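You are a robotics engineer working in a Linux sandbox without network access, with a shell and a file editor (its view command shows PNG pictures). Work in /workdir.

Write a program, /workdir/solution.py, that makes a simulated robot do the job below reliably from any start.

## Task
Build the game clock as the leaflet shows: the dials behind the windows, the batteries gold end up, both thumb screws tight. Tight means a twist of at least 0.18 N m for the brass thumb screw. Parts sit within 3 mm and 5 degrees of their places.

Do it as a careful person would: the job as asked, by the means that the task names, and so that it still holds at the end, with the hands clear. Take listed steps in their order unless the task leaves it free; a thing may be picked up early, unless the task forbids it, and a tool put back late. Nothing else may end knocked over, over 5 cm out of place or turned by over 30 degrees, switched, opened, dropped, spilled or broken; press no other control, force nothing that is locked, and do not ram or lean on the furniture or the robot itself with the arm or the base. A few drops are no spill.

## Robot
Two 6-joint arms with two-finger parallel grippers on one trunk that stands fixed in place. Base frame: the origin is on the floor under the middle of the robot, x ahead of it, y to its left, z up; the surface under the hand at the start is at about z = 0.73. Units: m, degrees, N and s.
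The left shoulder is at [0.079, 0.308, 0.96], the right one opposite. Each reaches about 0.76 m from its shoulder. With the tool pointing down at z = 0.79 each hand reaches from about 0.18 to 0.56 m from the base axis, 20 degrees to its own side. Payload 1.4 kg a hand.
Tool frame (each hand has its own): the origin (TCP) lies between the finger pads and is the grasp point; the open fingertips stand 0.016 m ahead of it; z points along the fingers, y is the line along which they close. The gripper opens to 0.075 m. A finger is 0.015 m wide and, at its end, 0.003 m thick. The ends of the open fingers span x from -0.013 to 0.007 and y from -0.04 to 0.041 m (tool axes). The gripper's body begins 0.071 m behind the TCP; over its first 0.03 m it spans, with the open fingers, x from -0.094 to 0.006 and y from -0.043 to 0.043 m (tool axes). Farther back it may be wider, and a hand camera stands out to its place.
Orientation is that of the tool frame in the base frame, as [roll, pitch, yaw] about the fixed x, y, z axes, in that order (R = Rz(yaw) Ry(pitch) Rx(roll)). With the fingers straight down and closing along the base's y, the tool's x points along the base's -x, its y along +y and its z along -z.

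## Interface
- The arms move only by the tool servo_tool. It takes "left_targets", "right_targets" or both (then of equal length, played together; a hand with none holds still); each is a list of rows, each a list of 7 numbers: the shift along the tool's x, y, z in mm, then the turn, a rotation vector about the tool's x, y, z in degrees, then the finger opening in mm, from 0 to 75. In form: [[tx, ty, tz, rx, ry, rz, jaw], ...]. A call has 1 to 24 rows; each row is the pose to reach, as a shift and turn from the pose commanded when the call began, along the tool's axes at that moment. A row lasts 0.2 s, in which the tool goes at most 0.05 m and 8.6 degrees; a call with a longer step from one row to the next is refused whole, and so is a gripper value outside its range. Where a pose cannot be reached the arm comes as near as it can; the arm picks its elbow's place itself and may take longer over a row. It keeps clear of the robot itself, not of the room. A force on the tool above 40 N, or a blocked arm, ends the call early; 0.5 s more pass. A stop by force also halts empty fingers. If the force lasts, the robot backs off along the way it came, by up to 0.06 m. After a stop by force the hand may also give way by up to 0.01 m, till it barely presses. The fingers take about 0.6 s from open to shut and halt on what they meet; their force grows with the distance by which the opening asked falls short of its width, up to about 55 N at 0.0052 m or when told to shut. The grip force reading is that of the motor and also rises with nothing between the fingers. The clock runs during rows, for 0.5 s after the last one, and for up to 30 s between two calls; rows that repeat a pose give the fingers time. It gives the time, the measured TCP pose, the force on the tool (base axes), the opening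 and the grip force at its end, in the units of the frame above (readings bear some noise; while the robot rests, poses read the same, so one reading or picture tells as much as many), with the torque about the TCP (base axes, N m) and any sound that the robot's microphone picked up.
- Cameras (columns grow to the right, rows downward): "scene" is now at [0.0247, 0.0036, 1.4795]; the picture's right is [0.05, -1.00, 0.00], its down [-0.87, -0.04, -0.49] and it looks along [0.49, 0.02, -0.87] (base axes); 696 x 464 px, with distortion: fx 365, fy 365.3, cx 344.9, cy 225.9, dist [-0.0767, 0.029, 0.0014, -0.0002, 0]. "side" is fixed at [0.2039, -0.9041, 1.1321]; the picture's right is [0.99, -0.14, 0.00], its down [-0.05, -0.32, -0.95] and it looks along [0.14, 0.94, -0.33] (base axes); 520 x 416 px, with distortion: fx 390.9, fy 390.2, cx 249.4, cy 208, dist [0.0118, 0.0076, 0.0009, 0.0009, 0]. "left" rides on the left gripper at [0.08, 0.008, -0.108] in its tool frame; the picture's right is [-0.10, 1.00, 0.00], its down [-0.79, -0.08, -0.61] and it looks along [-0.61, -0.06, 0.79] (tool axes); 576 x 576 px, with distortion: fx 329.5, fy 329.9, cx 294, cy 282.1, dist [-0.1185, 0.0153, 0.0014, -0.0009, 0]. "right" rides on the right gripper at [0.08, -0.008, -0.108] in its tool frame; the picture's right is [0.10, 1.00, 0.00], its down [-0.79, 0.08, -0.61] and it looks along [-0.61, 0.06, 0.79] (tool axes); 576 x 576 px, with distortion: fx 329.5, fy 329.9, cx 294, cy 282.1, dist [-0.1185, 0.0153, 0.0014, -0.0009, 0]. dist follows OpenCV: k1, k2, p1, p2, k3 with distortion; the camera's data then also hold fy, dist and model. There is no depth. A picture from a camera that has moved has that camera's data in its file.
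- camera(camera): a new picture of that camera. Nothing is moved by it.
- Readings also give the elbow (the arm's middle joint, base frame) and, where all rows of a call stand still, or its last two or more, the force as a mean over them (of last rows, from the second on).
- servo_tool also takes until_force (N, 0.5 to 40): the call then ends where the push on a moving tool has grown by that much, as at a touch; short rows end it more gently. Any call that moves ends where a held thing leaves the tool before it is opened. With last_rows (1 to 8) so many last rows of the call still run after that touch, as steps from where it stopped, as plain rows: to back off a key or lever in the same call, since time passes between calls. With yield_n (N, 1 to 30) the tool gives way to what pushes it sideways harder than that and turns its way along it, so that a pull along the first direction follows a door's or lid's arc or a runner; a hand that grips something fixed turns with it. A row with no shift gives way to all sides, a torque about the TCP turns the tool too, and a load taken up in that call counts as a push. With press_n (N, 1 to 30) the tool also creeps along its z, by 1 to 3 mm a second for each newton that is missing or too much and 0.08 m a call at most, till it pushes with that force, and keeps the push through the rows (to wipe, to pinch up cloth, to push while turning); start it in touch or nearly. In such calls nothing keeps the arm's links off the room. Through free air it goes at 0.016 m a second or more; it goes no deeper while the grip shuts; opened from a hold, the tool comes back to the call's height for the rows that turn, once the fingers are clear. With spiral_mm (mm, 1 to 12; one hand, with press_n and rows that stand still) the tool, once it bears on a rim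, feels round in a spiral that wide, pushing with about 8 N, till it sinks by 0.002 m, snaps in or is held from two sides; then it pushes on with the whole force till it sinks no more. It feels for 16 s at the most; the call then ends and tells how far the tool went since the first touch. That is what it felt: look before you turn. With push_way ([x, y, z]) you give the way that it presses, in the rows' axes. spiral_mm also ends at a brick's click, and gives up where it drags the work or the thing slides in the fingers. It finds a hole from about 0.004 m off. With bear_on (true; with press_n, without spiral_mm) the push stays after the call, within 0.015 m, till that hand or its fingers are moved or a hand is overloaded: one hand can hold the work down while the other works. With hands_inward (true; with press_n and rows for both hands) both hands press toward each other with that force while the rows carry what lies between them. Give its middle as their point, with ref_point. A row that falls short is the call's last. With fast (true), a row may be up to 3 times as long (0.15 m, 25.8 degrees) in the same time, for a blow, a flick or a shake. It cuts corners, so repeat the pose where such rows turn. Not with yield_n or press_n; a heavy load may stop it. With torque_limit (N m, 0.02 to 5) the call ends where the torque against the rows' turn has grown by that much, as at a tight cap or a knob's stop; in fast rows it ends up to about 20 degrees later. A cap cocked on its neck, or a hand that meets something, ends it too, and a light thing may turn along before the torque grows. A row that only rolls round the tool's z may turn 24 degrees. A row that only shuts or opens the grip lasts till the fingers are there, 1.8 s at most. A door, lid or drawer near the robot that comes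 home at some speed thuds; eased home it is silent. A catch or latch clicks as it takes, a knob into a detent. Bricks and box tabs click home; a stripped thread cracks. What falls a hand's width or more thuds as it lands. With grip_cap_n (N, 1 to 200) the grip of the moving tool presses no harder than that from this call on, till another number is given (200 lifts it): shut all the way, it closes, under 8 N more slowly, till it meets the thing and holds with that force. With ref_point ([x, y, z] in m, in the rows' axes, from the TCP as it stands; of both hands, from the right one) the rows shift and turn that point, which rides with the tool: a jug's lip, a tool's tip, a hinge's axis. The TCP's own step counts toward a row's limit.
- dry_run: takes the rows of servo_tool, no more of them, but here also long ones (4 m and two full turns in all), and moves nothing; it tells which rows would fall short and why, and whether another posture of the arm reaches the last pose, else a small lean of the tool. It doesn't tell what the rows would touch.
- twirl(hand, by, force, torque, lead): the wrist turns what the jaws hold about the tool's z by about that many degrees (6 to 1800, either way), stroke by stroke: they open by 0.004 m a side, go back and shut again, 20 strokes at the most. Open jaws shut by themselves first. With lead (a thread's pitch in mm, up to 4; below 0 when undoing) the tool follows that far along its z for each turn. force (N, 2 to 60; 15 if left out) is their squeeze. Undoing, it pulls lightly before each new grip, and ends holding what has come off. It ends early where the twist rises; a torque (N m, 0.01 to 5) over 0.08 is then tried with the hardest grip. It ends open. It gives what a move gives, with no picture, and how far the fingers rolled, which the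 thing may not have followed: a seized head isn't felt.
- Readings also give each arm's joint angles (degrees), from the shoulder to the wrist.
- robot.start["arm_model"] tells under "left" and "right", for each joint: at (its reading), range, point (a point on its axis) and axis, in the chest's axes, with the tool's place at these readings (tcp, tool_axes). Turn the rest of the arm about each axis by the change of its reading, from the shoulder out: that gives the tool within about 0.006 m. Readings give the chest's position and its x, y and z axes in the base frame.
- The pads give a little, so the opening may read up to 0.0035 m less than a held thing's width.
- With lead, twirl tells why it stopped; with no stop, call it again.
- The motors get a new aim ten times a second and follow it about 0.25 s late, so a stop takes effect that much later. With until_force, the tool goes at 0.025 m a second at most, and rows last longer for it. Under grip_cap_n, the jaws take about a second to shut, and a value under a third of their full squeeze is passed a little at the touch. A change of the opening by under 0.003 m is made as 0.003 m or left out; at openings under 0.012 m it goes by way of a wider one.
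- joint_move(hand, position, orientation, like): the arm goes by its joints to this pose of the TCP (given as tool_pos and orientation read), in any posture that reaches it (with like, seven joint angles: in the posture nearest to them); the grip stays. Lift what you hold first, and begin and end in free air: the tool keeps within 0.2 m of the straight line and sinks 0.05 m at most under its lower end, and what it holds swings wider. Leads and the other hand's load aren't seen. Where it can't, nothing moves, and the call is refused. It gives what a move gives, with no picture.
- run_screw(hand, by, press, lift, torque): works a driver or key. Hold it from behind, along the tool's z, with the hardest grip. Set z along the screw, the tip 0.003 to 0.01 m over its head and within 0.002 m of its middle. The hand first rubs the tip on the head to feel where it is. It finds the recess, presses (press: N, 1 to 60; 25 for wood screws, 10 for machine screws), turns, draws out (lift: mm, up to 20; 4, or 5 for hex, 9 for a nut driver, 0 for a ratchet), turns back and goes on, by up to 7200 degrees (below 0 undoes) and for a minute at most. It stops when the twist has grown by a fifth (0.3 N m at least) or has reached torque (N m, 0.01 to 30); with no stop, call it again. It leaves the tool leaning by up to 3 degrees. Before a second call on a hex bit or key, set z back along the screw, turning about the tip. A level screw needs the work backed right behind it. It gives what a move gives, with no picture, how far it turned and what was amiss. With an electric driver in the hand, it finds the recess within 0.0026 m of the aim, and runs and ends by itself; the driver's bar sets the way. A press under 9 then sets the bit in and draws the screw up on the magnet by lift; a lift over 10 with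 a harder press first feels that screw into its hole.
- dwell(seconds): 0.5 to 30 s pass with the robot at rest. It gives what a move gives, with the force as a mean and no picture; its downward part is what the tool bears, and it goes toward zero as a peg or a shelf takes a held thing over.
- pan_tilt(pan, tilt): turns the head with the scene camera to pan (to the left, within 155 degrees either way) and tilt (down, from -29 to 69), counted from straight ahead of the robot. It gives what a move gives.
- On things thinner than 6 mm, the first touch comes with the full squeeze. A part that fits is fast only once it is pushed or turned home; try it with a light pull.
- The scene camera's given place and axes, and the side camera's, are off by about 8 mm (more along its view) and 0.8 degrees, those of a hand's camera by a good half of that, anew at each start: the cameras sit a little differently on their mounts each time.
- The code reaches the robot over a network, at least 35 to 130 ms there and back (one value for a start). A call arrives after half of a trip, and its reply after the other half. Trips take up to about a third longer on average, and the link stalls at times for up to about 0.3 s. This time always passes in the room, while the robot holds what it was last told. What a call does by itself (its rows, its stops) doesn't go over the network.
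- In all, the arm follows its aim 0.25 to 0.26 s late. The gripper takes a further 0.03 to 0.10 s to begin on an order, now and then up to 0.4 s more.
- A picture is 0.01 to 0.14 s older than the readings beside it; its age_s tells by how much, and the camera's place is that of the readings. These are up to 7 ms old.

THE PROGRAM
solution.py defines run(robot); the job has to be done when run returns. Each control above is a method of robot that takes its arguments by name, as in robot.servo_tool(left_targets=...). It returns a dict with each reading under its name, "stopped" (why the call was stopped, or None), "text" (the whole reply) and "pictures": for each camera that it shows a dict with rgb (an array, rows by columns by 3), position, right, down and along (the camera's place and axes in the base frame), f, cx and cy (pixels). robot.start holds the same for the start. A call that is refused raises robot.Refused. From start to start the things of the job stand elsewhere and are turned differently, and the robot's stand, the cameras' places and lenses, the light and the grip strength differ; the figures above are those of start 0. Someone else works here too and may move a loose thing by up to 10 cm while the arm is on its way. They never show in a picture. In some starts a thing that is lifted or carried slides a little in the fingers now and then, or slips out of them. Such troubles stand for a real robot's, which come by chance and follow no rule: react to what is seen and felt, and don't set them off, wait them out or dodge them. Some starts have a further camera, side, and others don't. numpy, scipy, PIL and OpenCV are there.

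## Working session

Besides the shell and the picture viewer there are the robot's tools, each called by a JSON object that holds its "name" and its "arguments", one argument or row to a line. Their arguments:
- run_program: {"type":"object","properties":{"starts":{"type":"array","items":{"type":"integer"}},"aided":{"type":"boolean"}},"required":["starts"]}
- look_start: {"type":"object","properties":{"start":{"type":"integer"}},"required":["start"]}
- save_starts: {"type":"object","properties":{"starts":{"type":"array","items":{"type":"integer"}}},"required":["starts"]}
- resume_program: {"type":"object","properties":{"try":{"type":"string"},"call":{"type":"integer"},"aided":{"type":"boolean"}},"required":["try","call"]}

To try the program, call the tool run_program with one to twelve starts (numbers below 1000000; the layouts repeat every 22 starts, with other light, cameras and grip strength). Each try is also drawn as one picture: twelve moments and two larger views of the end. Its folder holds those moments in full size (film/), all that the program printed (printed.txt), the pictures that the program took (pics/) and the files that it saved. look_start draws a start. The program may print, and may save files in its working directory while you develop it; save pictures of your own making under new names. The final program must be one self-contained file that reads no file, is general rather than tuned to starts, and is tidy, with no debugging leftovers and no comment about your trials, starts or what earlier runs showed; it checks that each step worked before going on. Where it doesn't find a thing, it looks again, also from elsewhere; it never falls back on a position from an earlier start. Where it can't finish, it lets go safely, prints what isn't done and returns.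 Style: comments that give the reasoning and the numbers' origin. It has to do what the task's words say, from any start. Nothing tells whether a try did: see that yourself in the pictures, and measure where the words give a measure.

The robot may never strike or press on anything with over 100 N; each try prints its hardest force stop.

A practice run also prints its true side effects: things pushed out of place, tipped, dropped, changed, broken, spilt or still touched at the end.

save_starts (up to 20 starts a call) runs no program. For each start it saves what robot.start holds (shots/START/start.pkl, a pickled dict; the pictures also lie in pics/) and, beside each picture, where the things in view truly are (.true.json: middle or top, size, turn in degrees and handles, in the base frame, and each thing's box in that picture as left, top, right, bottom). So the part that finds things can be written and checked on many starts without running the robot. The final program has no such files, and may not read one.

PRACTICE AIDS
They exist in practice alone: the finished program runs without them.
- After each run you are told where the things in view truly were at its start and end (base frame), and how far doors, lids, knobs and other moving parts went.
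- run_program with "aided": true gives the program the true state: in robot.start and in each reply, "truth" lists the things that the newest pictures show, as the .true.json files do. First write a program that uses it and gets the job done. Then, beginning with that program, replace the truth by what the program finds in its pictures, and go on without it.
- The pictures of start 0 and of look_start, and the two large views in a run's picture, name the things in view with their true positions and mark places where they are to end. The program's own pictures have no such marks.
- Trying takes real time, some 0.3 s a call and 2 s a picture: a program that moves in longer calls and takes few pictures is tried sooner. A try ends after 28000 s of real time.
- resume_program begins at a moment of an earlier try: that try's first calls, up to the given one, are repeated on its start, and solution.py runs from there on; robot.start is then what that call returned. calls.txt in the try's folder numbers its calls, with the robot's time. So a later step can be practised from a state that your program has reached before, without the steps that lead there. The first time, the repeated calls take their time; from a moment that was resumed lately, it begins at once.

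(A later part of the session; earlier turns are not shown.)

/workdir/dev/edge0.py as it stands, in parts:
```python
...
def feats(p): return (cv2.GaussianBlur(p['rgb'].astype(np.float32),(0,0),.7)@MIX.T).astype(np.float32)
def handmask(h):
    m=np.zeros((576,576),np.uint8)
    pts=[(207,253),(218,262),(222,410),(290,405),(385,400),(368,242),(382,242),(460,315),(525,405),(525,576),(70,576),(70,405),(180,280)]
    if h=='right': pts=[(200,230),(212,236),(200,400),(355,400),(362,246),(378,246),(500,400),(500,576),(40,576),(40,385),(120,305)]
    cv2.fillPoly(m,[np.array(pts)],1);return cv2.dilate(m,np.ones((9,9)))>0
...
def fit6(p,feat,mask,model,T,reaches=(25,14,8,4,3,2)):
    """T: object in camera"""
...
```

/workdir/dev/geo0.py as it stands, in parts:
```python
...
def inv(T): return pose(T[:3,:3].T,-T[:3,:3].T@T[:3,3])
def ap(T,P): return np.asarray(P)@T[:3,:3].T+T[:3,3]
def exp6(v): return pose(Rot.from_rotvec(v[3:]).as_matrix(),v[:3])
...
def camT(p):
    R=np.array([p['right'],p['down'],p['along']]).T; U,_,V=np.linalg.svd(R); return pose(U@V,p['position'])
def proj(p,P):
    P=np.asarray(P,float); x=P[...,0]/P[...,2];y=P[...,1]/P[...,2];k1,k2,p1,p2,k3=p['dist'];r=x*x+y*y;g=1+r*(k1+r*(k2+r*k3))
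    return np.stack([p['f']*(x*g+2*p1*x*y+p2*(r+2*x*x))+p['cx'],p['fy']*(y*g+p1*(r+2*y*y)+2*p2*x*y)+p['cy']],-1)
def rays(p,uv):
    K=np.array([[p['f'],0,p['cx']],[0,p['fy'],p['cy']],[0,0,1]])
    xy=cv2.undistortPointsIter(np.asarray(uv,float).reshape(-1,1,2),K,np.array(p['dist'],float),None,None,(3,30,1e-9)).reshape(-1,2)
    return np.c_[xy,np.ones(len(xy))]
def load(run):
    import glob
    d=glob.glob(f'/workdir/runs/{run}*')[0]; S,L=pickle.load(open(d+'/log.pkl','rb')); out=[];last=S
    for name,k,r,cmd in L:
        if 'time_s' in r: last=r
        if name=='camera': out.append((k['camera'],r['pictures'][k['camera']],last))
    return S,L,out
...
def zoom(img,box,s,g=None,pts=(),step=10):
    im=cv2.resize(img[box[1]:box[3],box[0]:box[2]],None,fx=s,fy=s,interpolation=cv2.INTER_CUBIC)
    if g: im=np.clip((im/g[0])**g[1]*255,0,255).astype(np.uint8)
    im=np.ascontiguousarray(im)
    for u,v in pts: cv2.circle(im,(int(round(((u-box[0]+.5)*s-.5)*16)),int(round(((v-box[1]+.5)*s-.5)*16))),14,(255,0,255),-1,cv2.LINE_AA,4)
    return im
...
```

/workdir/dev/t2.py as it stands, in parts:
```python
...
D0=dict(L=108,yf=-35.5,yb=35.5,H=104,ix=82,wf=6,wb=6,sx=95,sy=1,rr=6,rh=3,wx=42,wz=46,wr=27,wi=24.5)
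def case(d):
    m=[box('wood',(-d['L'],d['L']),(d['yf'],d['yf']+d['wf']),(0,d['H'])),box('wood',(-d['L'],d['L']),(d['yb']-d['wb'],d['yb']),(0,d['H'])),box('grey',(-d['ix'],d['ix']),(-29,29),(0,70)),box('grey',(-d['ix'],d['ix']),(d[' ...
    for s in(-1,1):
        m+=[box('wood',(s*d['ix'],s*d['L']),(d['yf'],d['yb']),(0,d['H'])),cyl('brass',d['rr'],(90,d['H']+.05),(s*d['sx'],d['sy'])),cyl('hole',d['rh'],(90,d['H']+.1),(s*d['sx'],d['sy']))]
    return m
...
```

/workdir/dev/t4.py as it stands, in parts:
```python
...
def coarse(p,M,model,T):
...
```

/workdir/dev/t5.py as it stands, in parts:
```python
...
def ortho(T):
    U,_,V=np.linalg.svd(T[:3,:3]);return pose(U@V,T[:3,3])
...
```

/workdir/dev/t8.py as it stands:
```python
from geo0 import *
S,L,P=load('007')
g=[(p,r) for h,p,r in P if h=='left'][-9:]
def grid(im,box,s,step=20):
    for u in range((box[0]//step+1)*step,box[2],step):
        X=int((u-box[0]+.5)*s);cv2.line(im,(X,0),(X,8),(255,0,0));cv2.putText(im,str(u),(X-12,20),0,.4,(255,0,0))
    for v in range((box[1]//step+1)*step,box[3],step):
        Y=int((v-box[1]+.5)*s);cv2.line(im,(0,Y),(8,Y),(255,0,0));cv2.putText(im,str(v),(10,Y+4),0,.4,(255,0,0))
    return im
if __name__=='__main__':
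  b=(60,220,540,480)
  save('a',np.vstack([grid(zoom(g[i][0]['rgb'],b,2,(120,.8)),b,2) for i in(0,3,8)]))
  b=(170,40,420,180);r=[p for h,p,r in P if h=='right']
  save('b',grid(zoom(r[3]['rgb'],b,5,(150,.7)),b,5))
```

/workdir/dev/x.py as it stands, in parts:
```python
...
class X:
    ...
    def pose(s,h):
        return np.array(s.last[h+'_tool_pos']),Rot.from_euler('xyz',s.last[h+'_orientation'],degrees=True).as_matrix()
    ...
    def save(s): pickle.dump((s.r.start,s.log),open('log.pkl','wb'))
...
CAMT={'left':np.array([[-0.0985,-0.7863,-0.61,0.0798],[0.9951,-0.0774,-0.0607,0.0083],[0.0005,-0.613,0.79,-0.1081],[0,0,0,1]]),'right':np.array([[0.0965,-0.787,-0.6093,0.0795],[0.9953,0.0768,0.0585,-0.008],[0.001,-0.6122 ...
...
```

View /workdir/v/a.png

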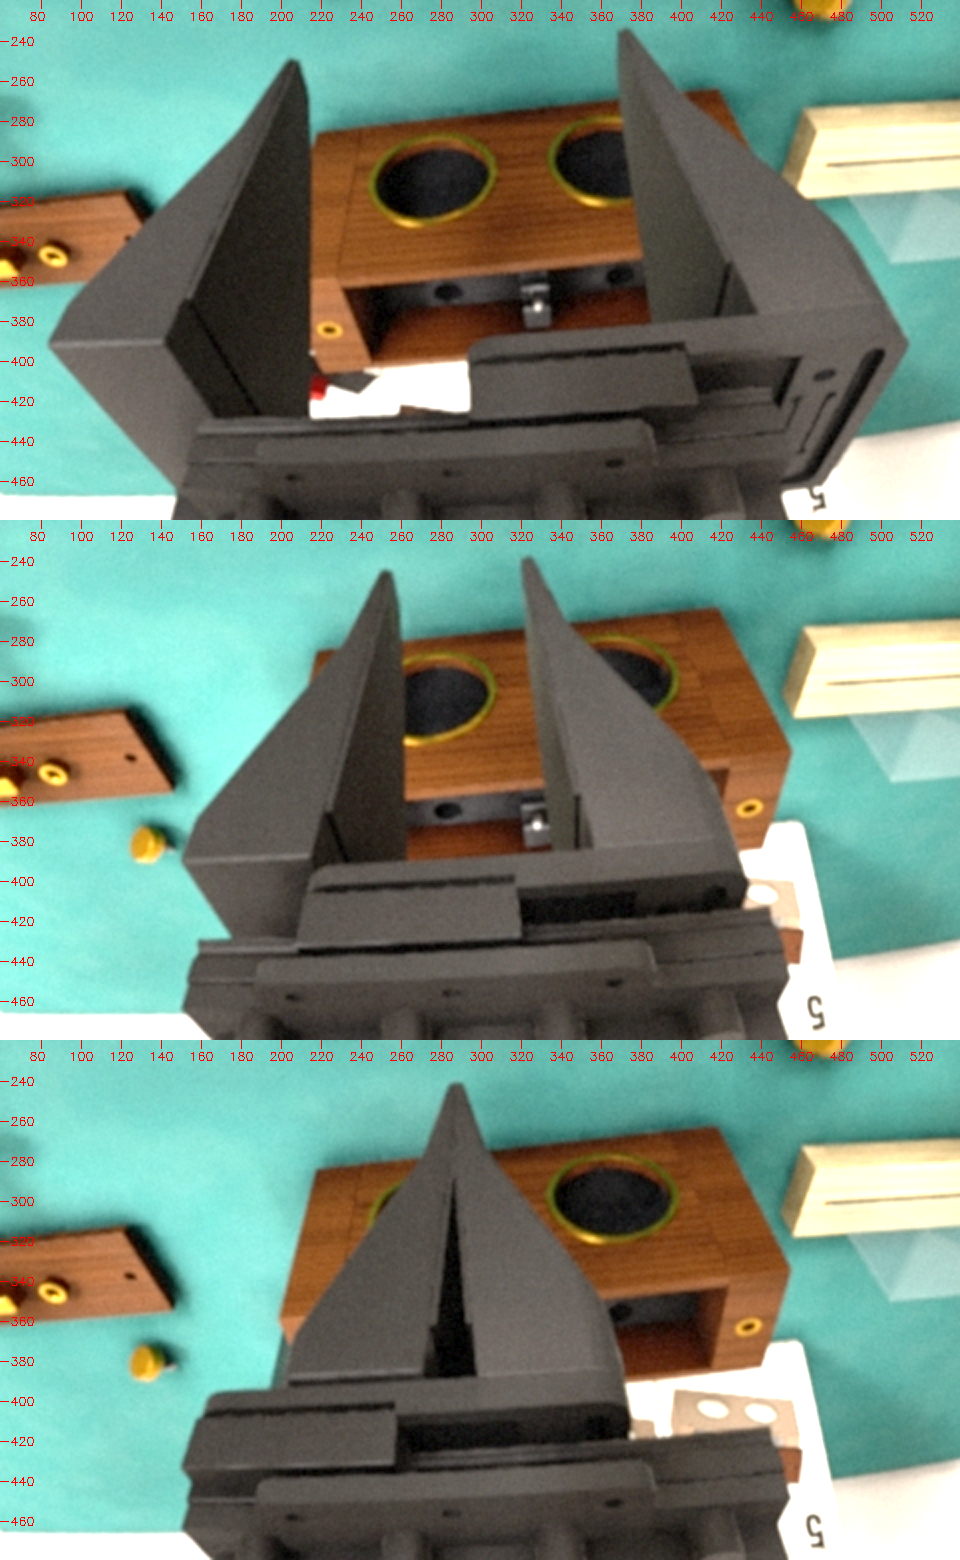

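View /workdir/v/b.png

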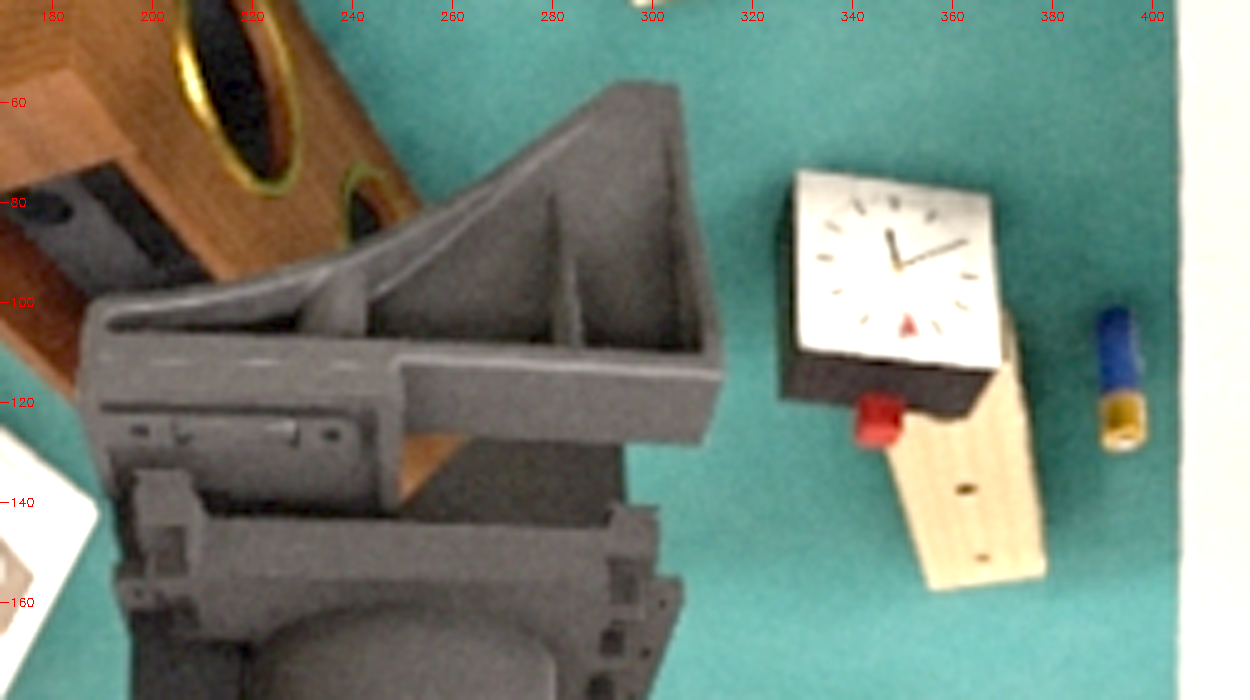

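```bash
cd /workdir/dev; cat > t9.py <<'EOF'
from t5 import *
from t8 import g,P
from edge0 import *
from t4 import coarse,case,D0
C=ortho(CAMT['left'])@exp6(np.r_[.0008,.003,-.0119,np.radians([-.16,.36,.3])]);p=g[0][0]
def tri(obs,s):
    f=lambda X:np.concatenate([proj(p,ap(inv(C),X+[0,s*w/2000,0]))-uv for w,uv in obs]);r=least_squares(f,[0,0,0.]);return np.round(r.x*1000,1),np.round(np.abs(r.fun).max(),1)
print('tip-',tri([(74.8,(205.5,249.5)),(29.7,(252.5,244.5)),(0,(285,241))],-1))
print('tip+',tri([(74.8,(372,234.5)),(29.7,(323,238)),(0,(290,241))],1))
print('base out',tri([(74.8,(84,391)),(29.7,(151,389))],-1),'in',tri([(74.8,(142,390)),(29.7,(215,387))],-1))
print('rack',tri([(74.8,(294,392)),(29.7,(215,396)),(0,(162,399))],1), 'out+',tri([(74.8,(513,391)),(29.7,(433,399)),(0,(374,403))],1))
def onplane(T,p,uv,y):
    d=rays(p,uv)@T[:3,:3].T;t=(y-T[1,3])/d[:,1];return np.round((T[:3,3]+d*t[:,None])*1000,1)
print('inner far edge',onplane(C,p,[(213,268),(215,300),(215,360),(215,425)],-.0374))
print('inner near edge',onplane(C,p,[(207,252),(195,282),(175,325),(153,368)],-.0374))
h,p2,r=[a for a in P if a[0]=='right'][3]
pr,Rr=fk('right',qn('right',r['right_joint angles'])+np.radians([-.77,.43,.53,2.3,1.04,-.69]));Cr=pose(Rr,pr)@ortho(CAMT['right'])@exp6(np.r_[.0041,-.001,-.0043,np.radians([-.11,.13,0])])
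pl,Rl=fk('left',qn('left',r['left_joint angles'])+np.radians([-.26,.13,0,-1.23,.51,-2.5]));T=inv(pose(Rl,pl))@Cr;print(T[:3,3])
s=np.sign(T[1,3])
print('tip',onplane(T,p2,[(292,56),(305,57)],s*.0385))
print('edge',onplane(T,p2,[(280,66),(260,79),(240,89),(215,96),(190,99)],s*.0385))
print('base',onplane(T,p2,[(313,113),(250,110),(190,108),(310,128),(250,126)],s*.059))
print('rail',onplane(T,p2,[(197,134),(300,141),(306,156),(193,153)],s*.047))
print('cam',onplane(T,p2,[(385,210),(398,216),(385,232),(372,218)],0))
print('motor',onplane(T,p2,[(220,180),(281,180),(220,230),(281,230),(197,200),(197,165)],0))
EOF
python3 t9.py
```

```text
tip- (array([ 7.4, -1.3, 10.6]), np.float64(0.5))
tip+ (array([ 7.4,  1.2, 10.6]), np.float64(0.4))
base out (array([  6.5, -25.3, -64.3]), np.float64(0.1)) in (array([  6.3,  -5.7, -64.4]), np.float64(0.0))
rack (array([  7.3, -34.9, -68.2]), np.float64(1.5)) out+ (array([  6.8,  23.3, -73.3]), np.float64(1.5))
inner far edge [[ -3.  -37.4   9.7]
 [-14.5 -37.4  -0.6]
 [-30.8 -37.4 -23.7]
 [-46.2 -37.4 -47.3]]
inner near edge [[  7.2 -37.4   8.2]
 [  7.9 -37.4 -15.1]
 [ 10.5 -37.4 -41.9]
 [ 13.5 -37.4 -62.1]]
[-0.0362 -0.301  -0.223 ]
tip [[  4.4 -38.5  19.9]
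 [ 16.8 -38.5  20. ]]
edge [[ -7.2 -38.5   7.4]
 [-25.6 -38.5  -8.3]
 [-43.5 -38.5 -20. ]
 [-65.3 -38.5 -28.2]
 [-86.8 -38.5 -31.8]]
base [[ 17.2 -59.  -55.2]
 [-34.7 -59.  -55.4]
 [-82.5 -59.  -55.1]
 [ 14.1 -59.  -69.4]
 [-34.7 -59.  -70.1]]
rail [[-78.1 -47.  -71.1]
 [  7.4 -47.  -74.7]
 [ 12.1 -47.  -88.4]
 [-80.7 -47.  -88.3]]
cam [[  99.8    0.  -117.8]
 [ 113.5    0.  -123.6]
 [  98.1    0.  -140.6]
 [  85.3    0.  -126.5]]
motor [[ -62.8    0.   -91. ]
 [  -4.6    0.   -89.8]
 [ -62.4    0.  -140.1]
 [  -5.7    0.  -139.9]
 [ -83.9    0.  -111.1]
 [ -84.8    0.   -75.9]]
```

```bash
cd /workdir/dev
cat > t10.py <<'EOF'
from t5 import *
from edge0 import *
from t4 import coarse,case,D0
from t8 import grid
S,L,P=load('007');V=[];m=case(D0)
for i in range(5):
    p=dict(P[3*i][1]);p['rgb']=np.mean([P[3*i+k][1]['rgb'] for k in range(3)],0).round().astype(np.uint8)
    F=feats(p);M=handmask('left');T=coarse(p,M,m,inv(camT(p))@Tc);T,res,w=fit6(p,F,M,m,T,(12,8,5,3,2));V.append((p,T));print(np.median(np.abs(res[w>.3])),inv(T)[:3,3])
pickle.dump(V,open('V7.pkl','wb'))
def rect(p,T,z,s=6):
    g=np.mgrid[-40*s:40*s,-112*s:112*s]/s/1000;uv=proj(p,ap(T,np.stack([g[1],-g[0],0*g[0]+z],-1))).astype(np.float32)
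    im=cv2.remap(p['rgb'],uv[...,0],uv[...,1],cv2.INTER_CUBIC);return np.clip((im/90)**.7*255,0,255).astype(np.uint8)
if __name__=='__main__':
    save('a',np.hstack([grid(zoom(V[i][0]['rgb'],b,3,(90,.7)),b,3) for i,b in[(0,(230,0,440,360)),(4,(130,0,400,360))]]))
    save('b',np.vstack([grid(zoom(V[i][0]['rgb'],b,3,(90,.7)),b,3) for i,b in[(2,(60,0,560,230))]]))
EOF
python3 t10.py
```

```text
0.43420087310288535 [-0.0788 -0.0181  0.2393]
0.1512841680749727 [-0.0483  0.0117  0.2582]
0.27522517987732353 [-0.0824 -0.0302  0.2321]
0.16911454124075503 [ 0.0413 -0.0352  0.2516]
0.23397576663045855 [-0.007  -0.0236  0.252 ]
```

View /workdir/v/a.png

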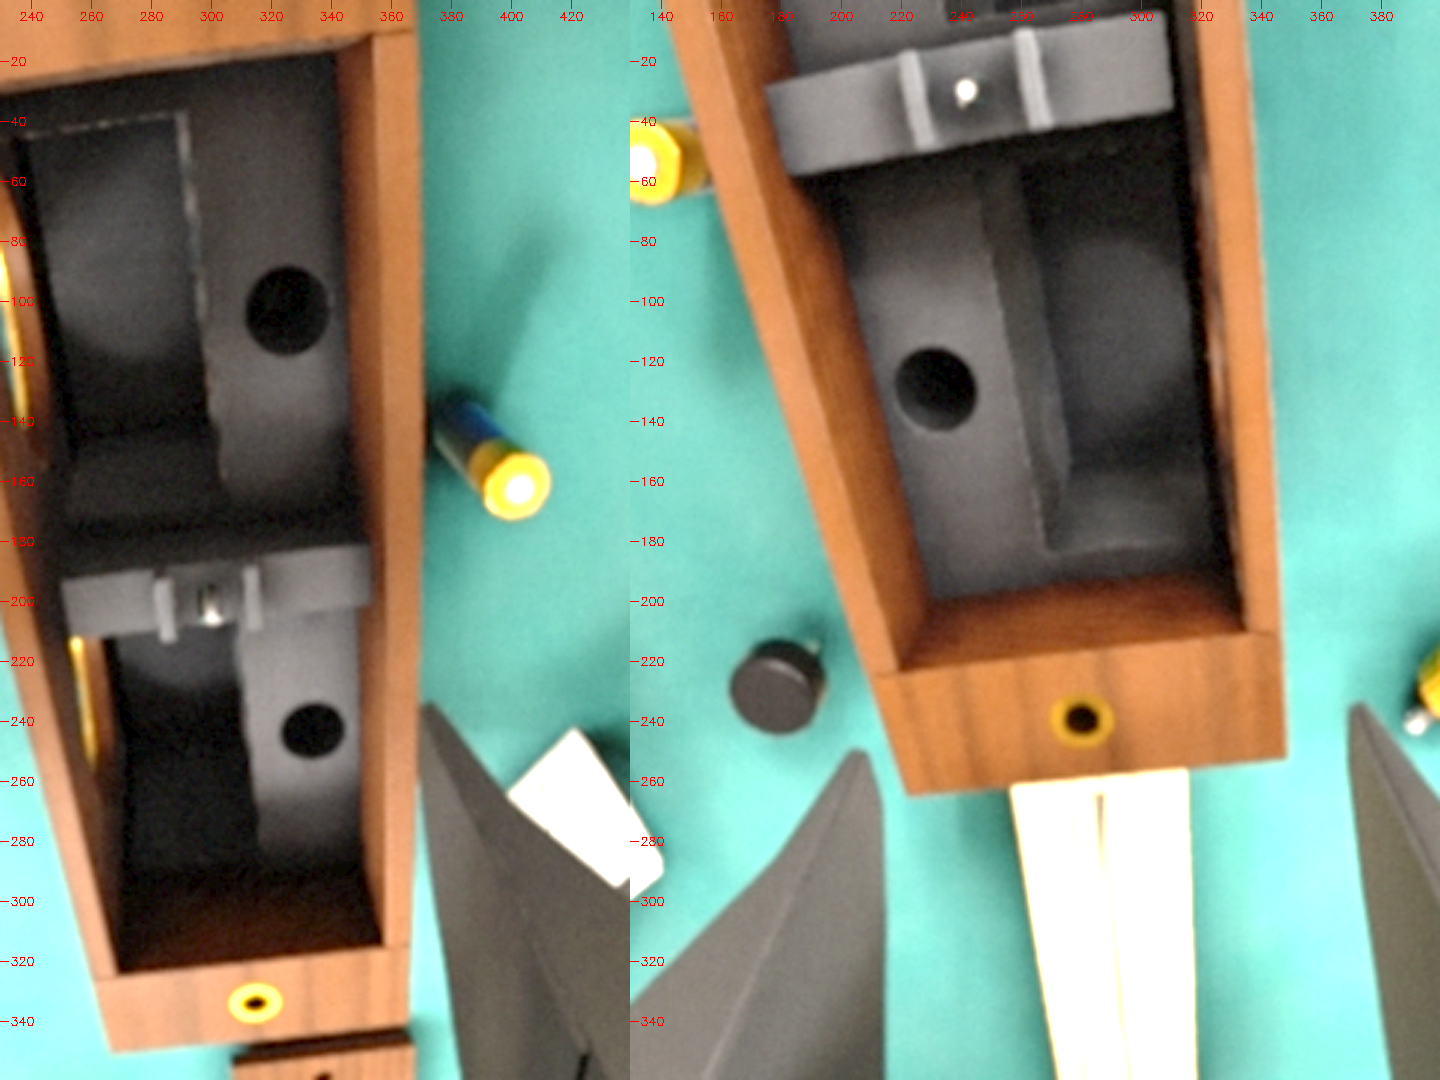

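View /workdir/v/b.png

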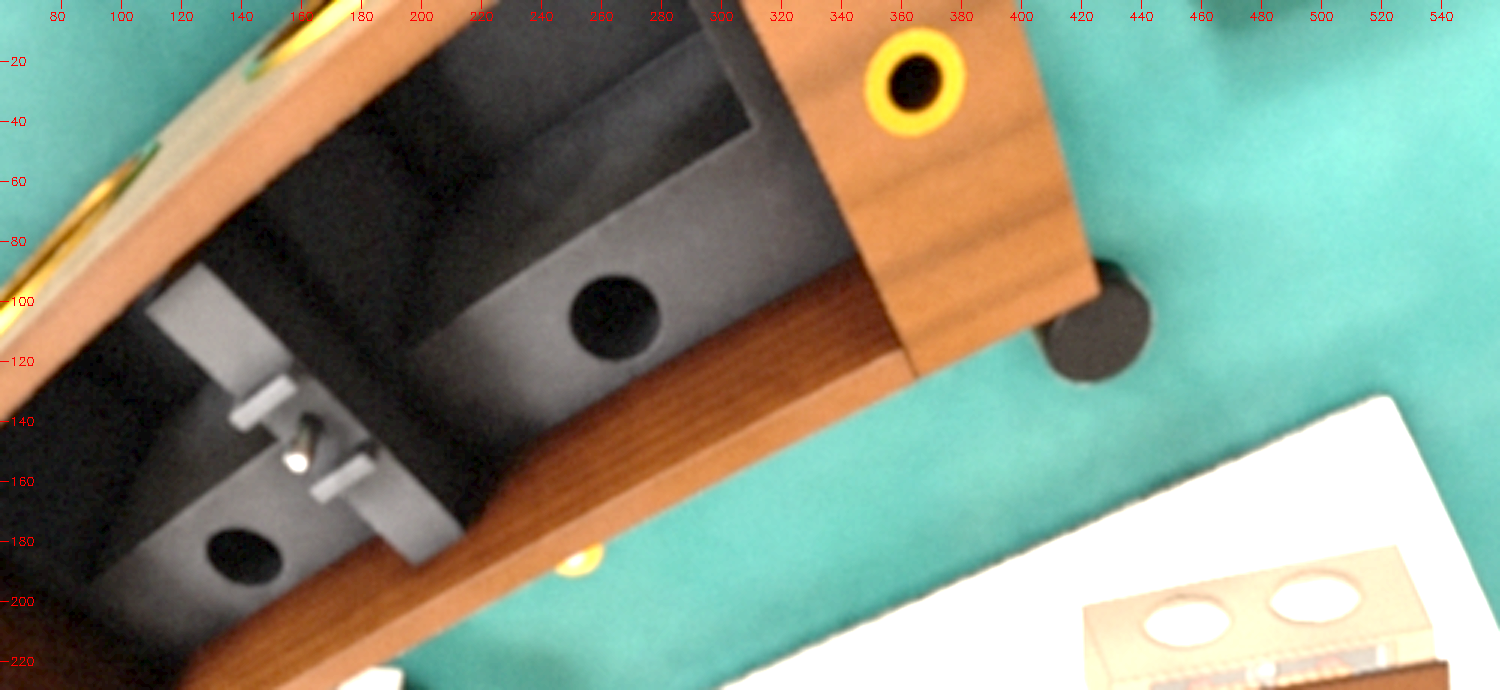

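```bash
cd /workdir/dev; cat > t11.py <<'EOF'
from geo0 import *
V=pickle.load(open('V7.pkl','rb'))
def uv(i,X,Y):
    x0={0:230,4:130-210,2:60}[i];return np.array([x0+(X+.5)/3-.5,(Y+.5)/3-.5])
def tri(name,obs):
    f=lambda X:np.concatenate([proj(V[i][0],ap(V[i][1],X))-uv(i,a,b) for i,a,b in obs]);r=least_squares(f,[0,0,0.05]);print(name,np.round(r.x*1000,1),np.round(np.abs(r.fun).max(),1))
tri('post -x front',[(0,63,580),(4,1172,107),(2,203,263)])
tri('post -x back',[(0,368,545),(4,783,176),(2,466,536)])
tri('post +x front',[(0,72,637),(4,1162,12),(2,146,314)])
tri('post +x back',[(0,368,605),(4,766,87),(2,417,566)])
tri('well -x',[(0,287,310),(4,936,389),(2,616,318)])
tri('well +x',[(0,313,730),(2,245,557)])
tri('pin top',[(0,211,615),(4,966,90),(2,296,462)])
tri('pocket corner',[(0,185,114),(4,1048,552),(2,752,127)])
tri('cheek front -x',[(0,165,582),(4,1042,126),(2,293,380)])
tri('cheek back -x',[(0,252,570),(4,925,147),(2,372,458)])
tri('floor corner',[(4,1070,470),(2,700,32)])
tri('rail/wall corner',[(0,334,52),(4,930,598)])
EOF
python3 t11.py
```

```text
post -x front [ -6.6 -24.8  85.6] 9.8
post -x back [-6.4 30.7 83.8] 6.8
post +x front [  5.3 -24.9  85.3] 11.2
post +x back [ 5.6 30.9 82.4] 6.5
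well -x [-44.   19.5  68.1] 1.7
well +x [29.8 15.4 82.7] 2.2
pin top [-0.8  1.1 94.6] 8.5
pocket corner [-75.3   4.9  72.5] 1.9
cheek front -x [-6.6 -6.9 90.1] 7.2
cheek back -x [-6.6  8.9 89.1] 6.6
floor corner [-73.9  -0.9  25.7] 7.3
rail/wall corner [-80.2  27.5  76.1] 2.3
```

```bash
cd /workdir/dev; cat > t12.py <<'EOF'
from geo0 import *
V=pickle.load(open('V4.pkl','rb'))
def uv(i,X,Y):
    x0={2:80,5:230-968/2.2}[i];return np.array([x0+(X+.5)/2.2-.5,(Y+.5)/2.2-.5])
def tri(name,obs):
    f=lambda X:np.concatenate([proj(V[i][0],ap(V[i][1],X))-uv(i,a,b) for i,a,b in obs]);r=least_squares(f,[0,0,0.05]);print(name,np.round(r.x*1000,1),np.round(np.abs(r.fun).max(),1))
tri('well+',[(2,349,594),(5,1276,685)])
tri('well-',[(2,631,569),(5,1289,455)])
tri('pin',[(2,485,585),(5,1236,641)])
tri('cheek f +x',[(2,457,549),(5,1205,652)])
tri('cheek b +x',[(2,467,597),(5,1260,646)])
tri('win top',[(2,320,395),(2,320,395)])
def onplane(i,X,Y,ax,val):
    T=inv(V[i][1]);d=rays(V[i][0],[uv(i,X,Y)])[0]@T[:3,:3].T;return np.round((T[:3,3]+d*(val-T[ax,3])/d[ax])*1000,1)
for a in[(217,412),(424,376),(283,441),(355,350),(510,362),(727,357),(615,404),(620,321)]: print(onplane(2,*a,1,-.036))
print('post back',onplane(2,472,646,1,.030),onplane(2,513,642,1,.030),'rail/wall',onplane(2,380,622,1,.030))
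EOF
python3 t12.py
```

```text
well+ [42.8 18.9 72.5] 0.2
well- [-43.5  19.8  72.7] 0.0
pin [-0.2  1.2 98.4] 0.2
cheek f +x [ 6.2 -7.6 94. ] 0.3
cheek b +x [ 5.5  8.4 94.1] 0.6
win top [ 45.8 -30.9  36.1] 0.0
[ 72.8 -36.   52.1]
[ 12.3 -36.   44.8]
[ 47.7 -36.   78.4]
[ 36.4 -36.   13.4]
[-12.9 -36.   41.2]
[-73.1 -36.   53.3]
[-37.2 -36.   78.3]
[-50.1 -36.   13.8]
post back [ 6.3 30.  89.4] [-5.9 30.  89.3] rail/wall [35.2 30.  74.1]
```

```bash
cd /workdir/dev; cat > t13.py <<'EOF'
from geo0 import *
import cv2
def ld(n): return cv2.imread(f'../runs/004_start4/pics/{n}.png')[...,::-1]
r1=np.hstack([zoom(ld('049_right'),(180,210,400,290),5,(200,.7)),zoom(ld('033_left'),(90,40,170,120),5,(160,.7)),zoom(ld('015_left'),(400,140,460,220),5,(160,.7))])
r2=np.hstack([zoom(ld('051_right'),(190,320,330,400),5,(200,.7)),zoom(ld('053_right'),(300,320,370,400),5,(230,.7)),zoom(ld('037_left'),(250,180,330,260),5,(160,.7)),zoom(ld('017_left'),(140,0,210,80),5,(160,.7))])
r3=np.hstack([zoom(ld('044_left'),(205,110,385,330),3,(200,.7)),zoom(ld('037_left'),(90,0,270,220),3,(120,.7)),zoom(ld('033_left'),(160,120,400,340),3,(200,.7))])
save('a',np.vstack([r1,r2,r3]))
EOF
python3 t13.py
```

```text
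(no output)
```

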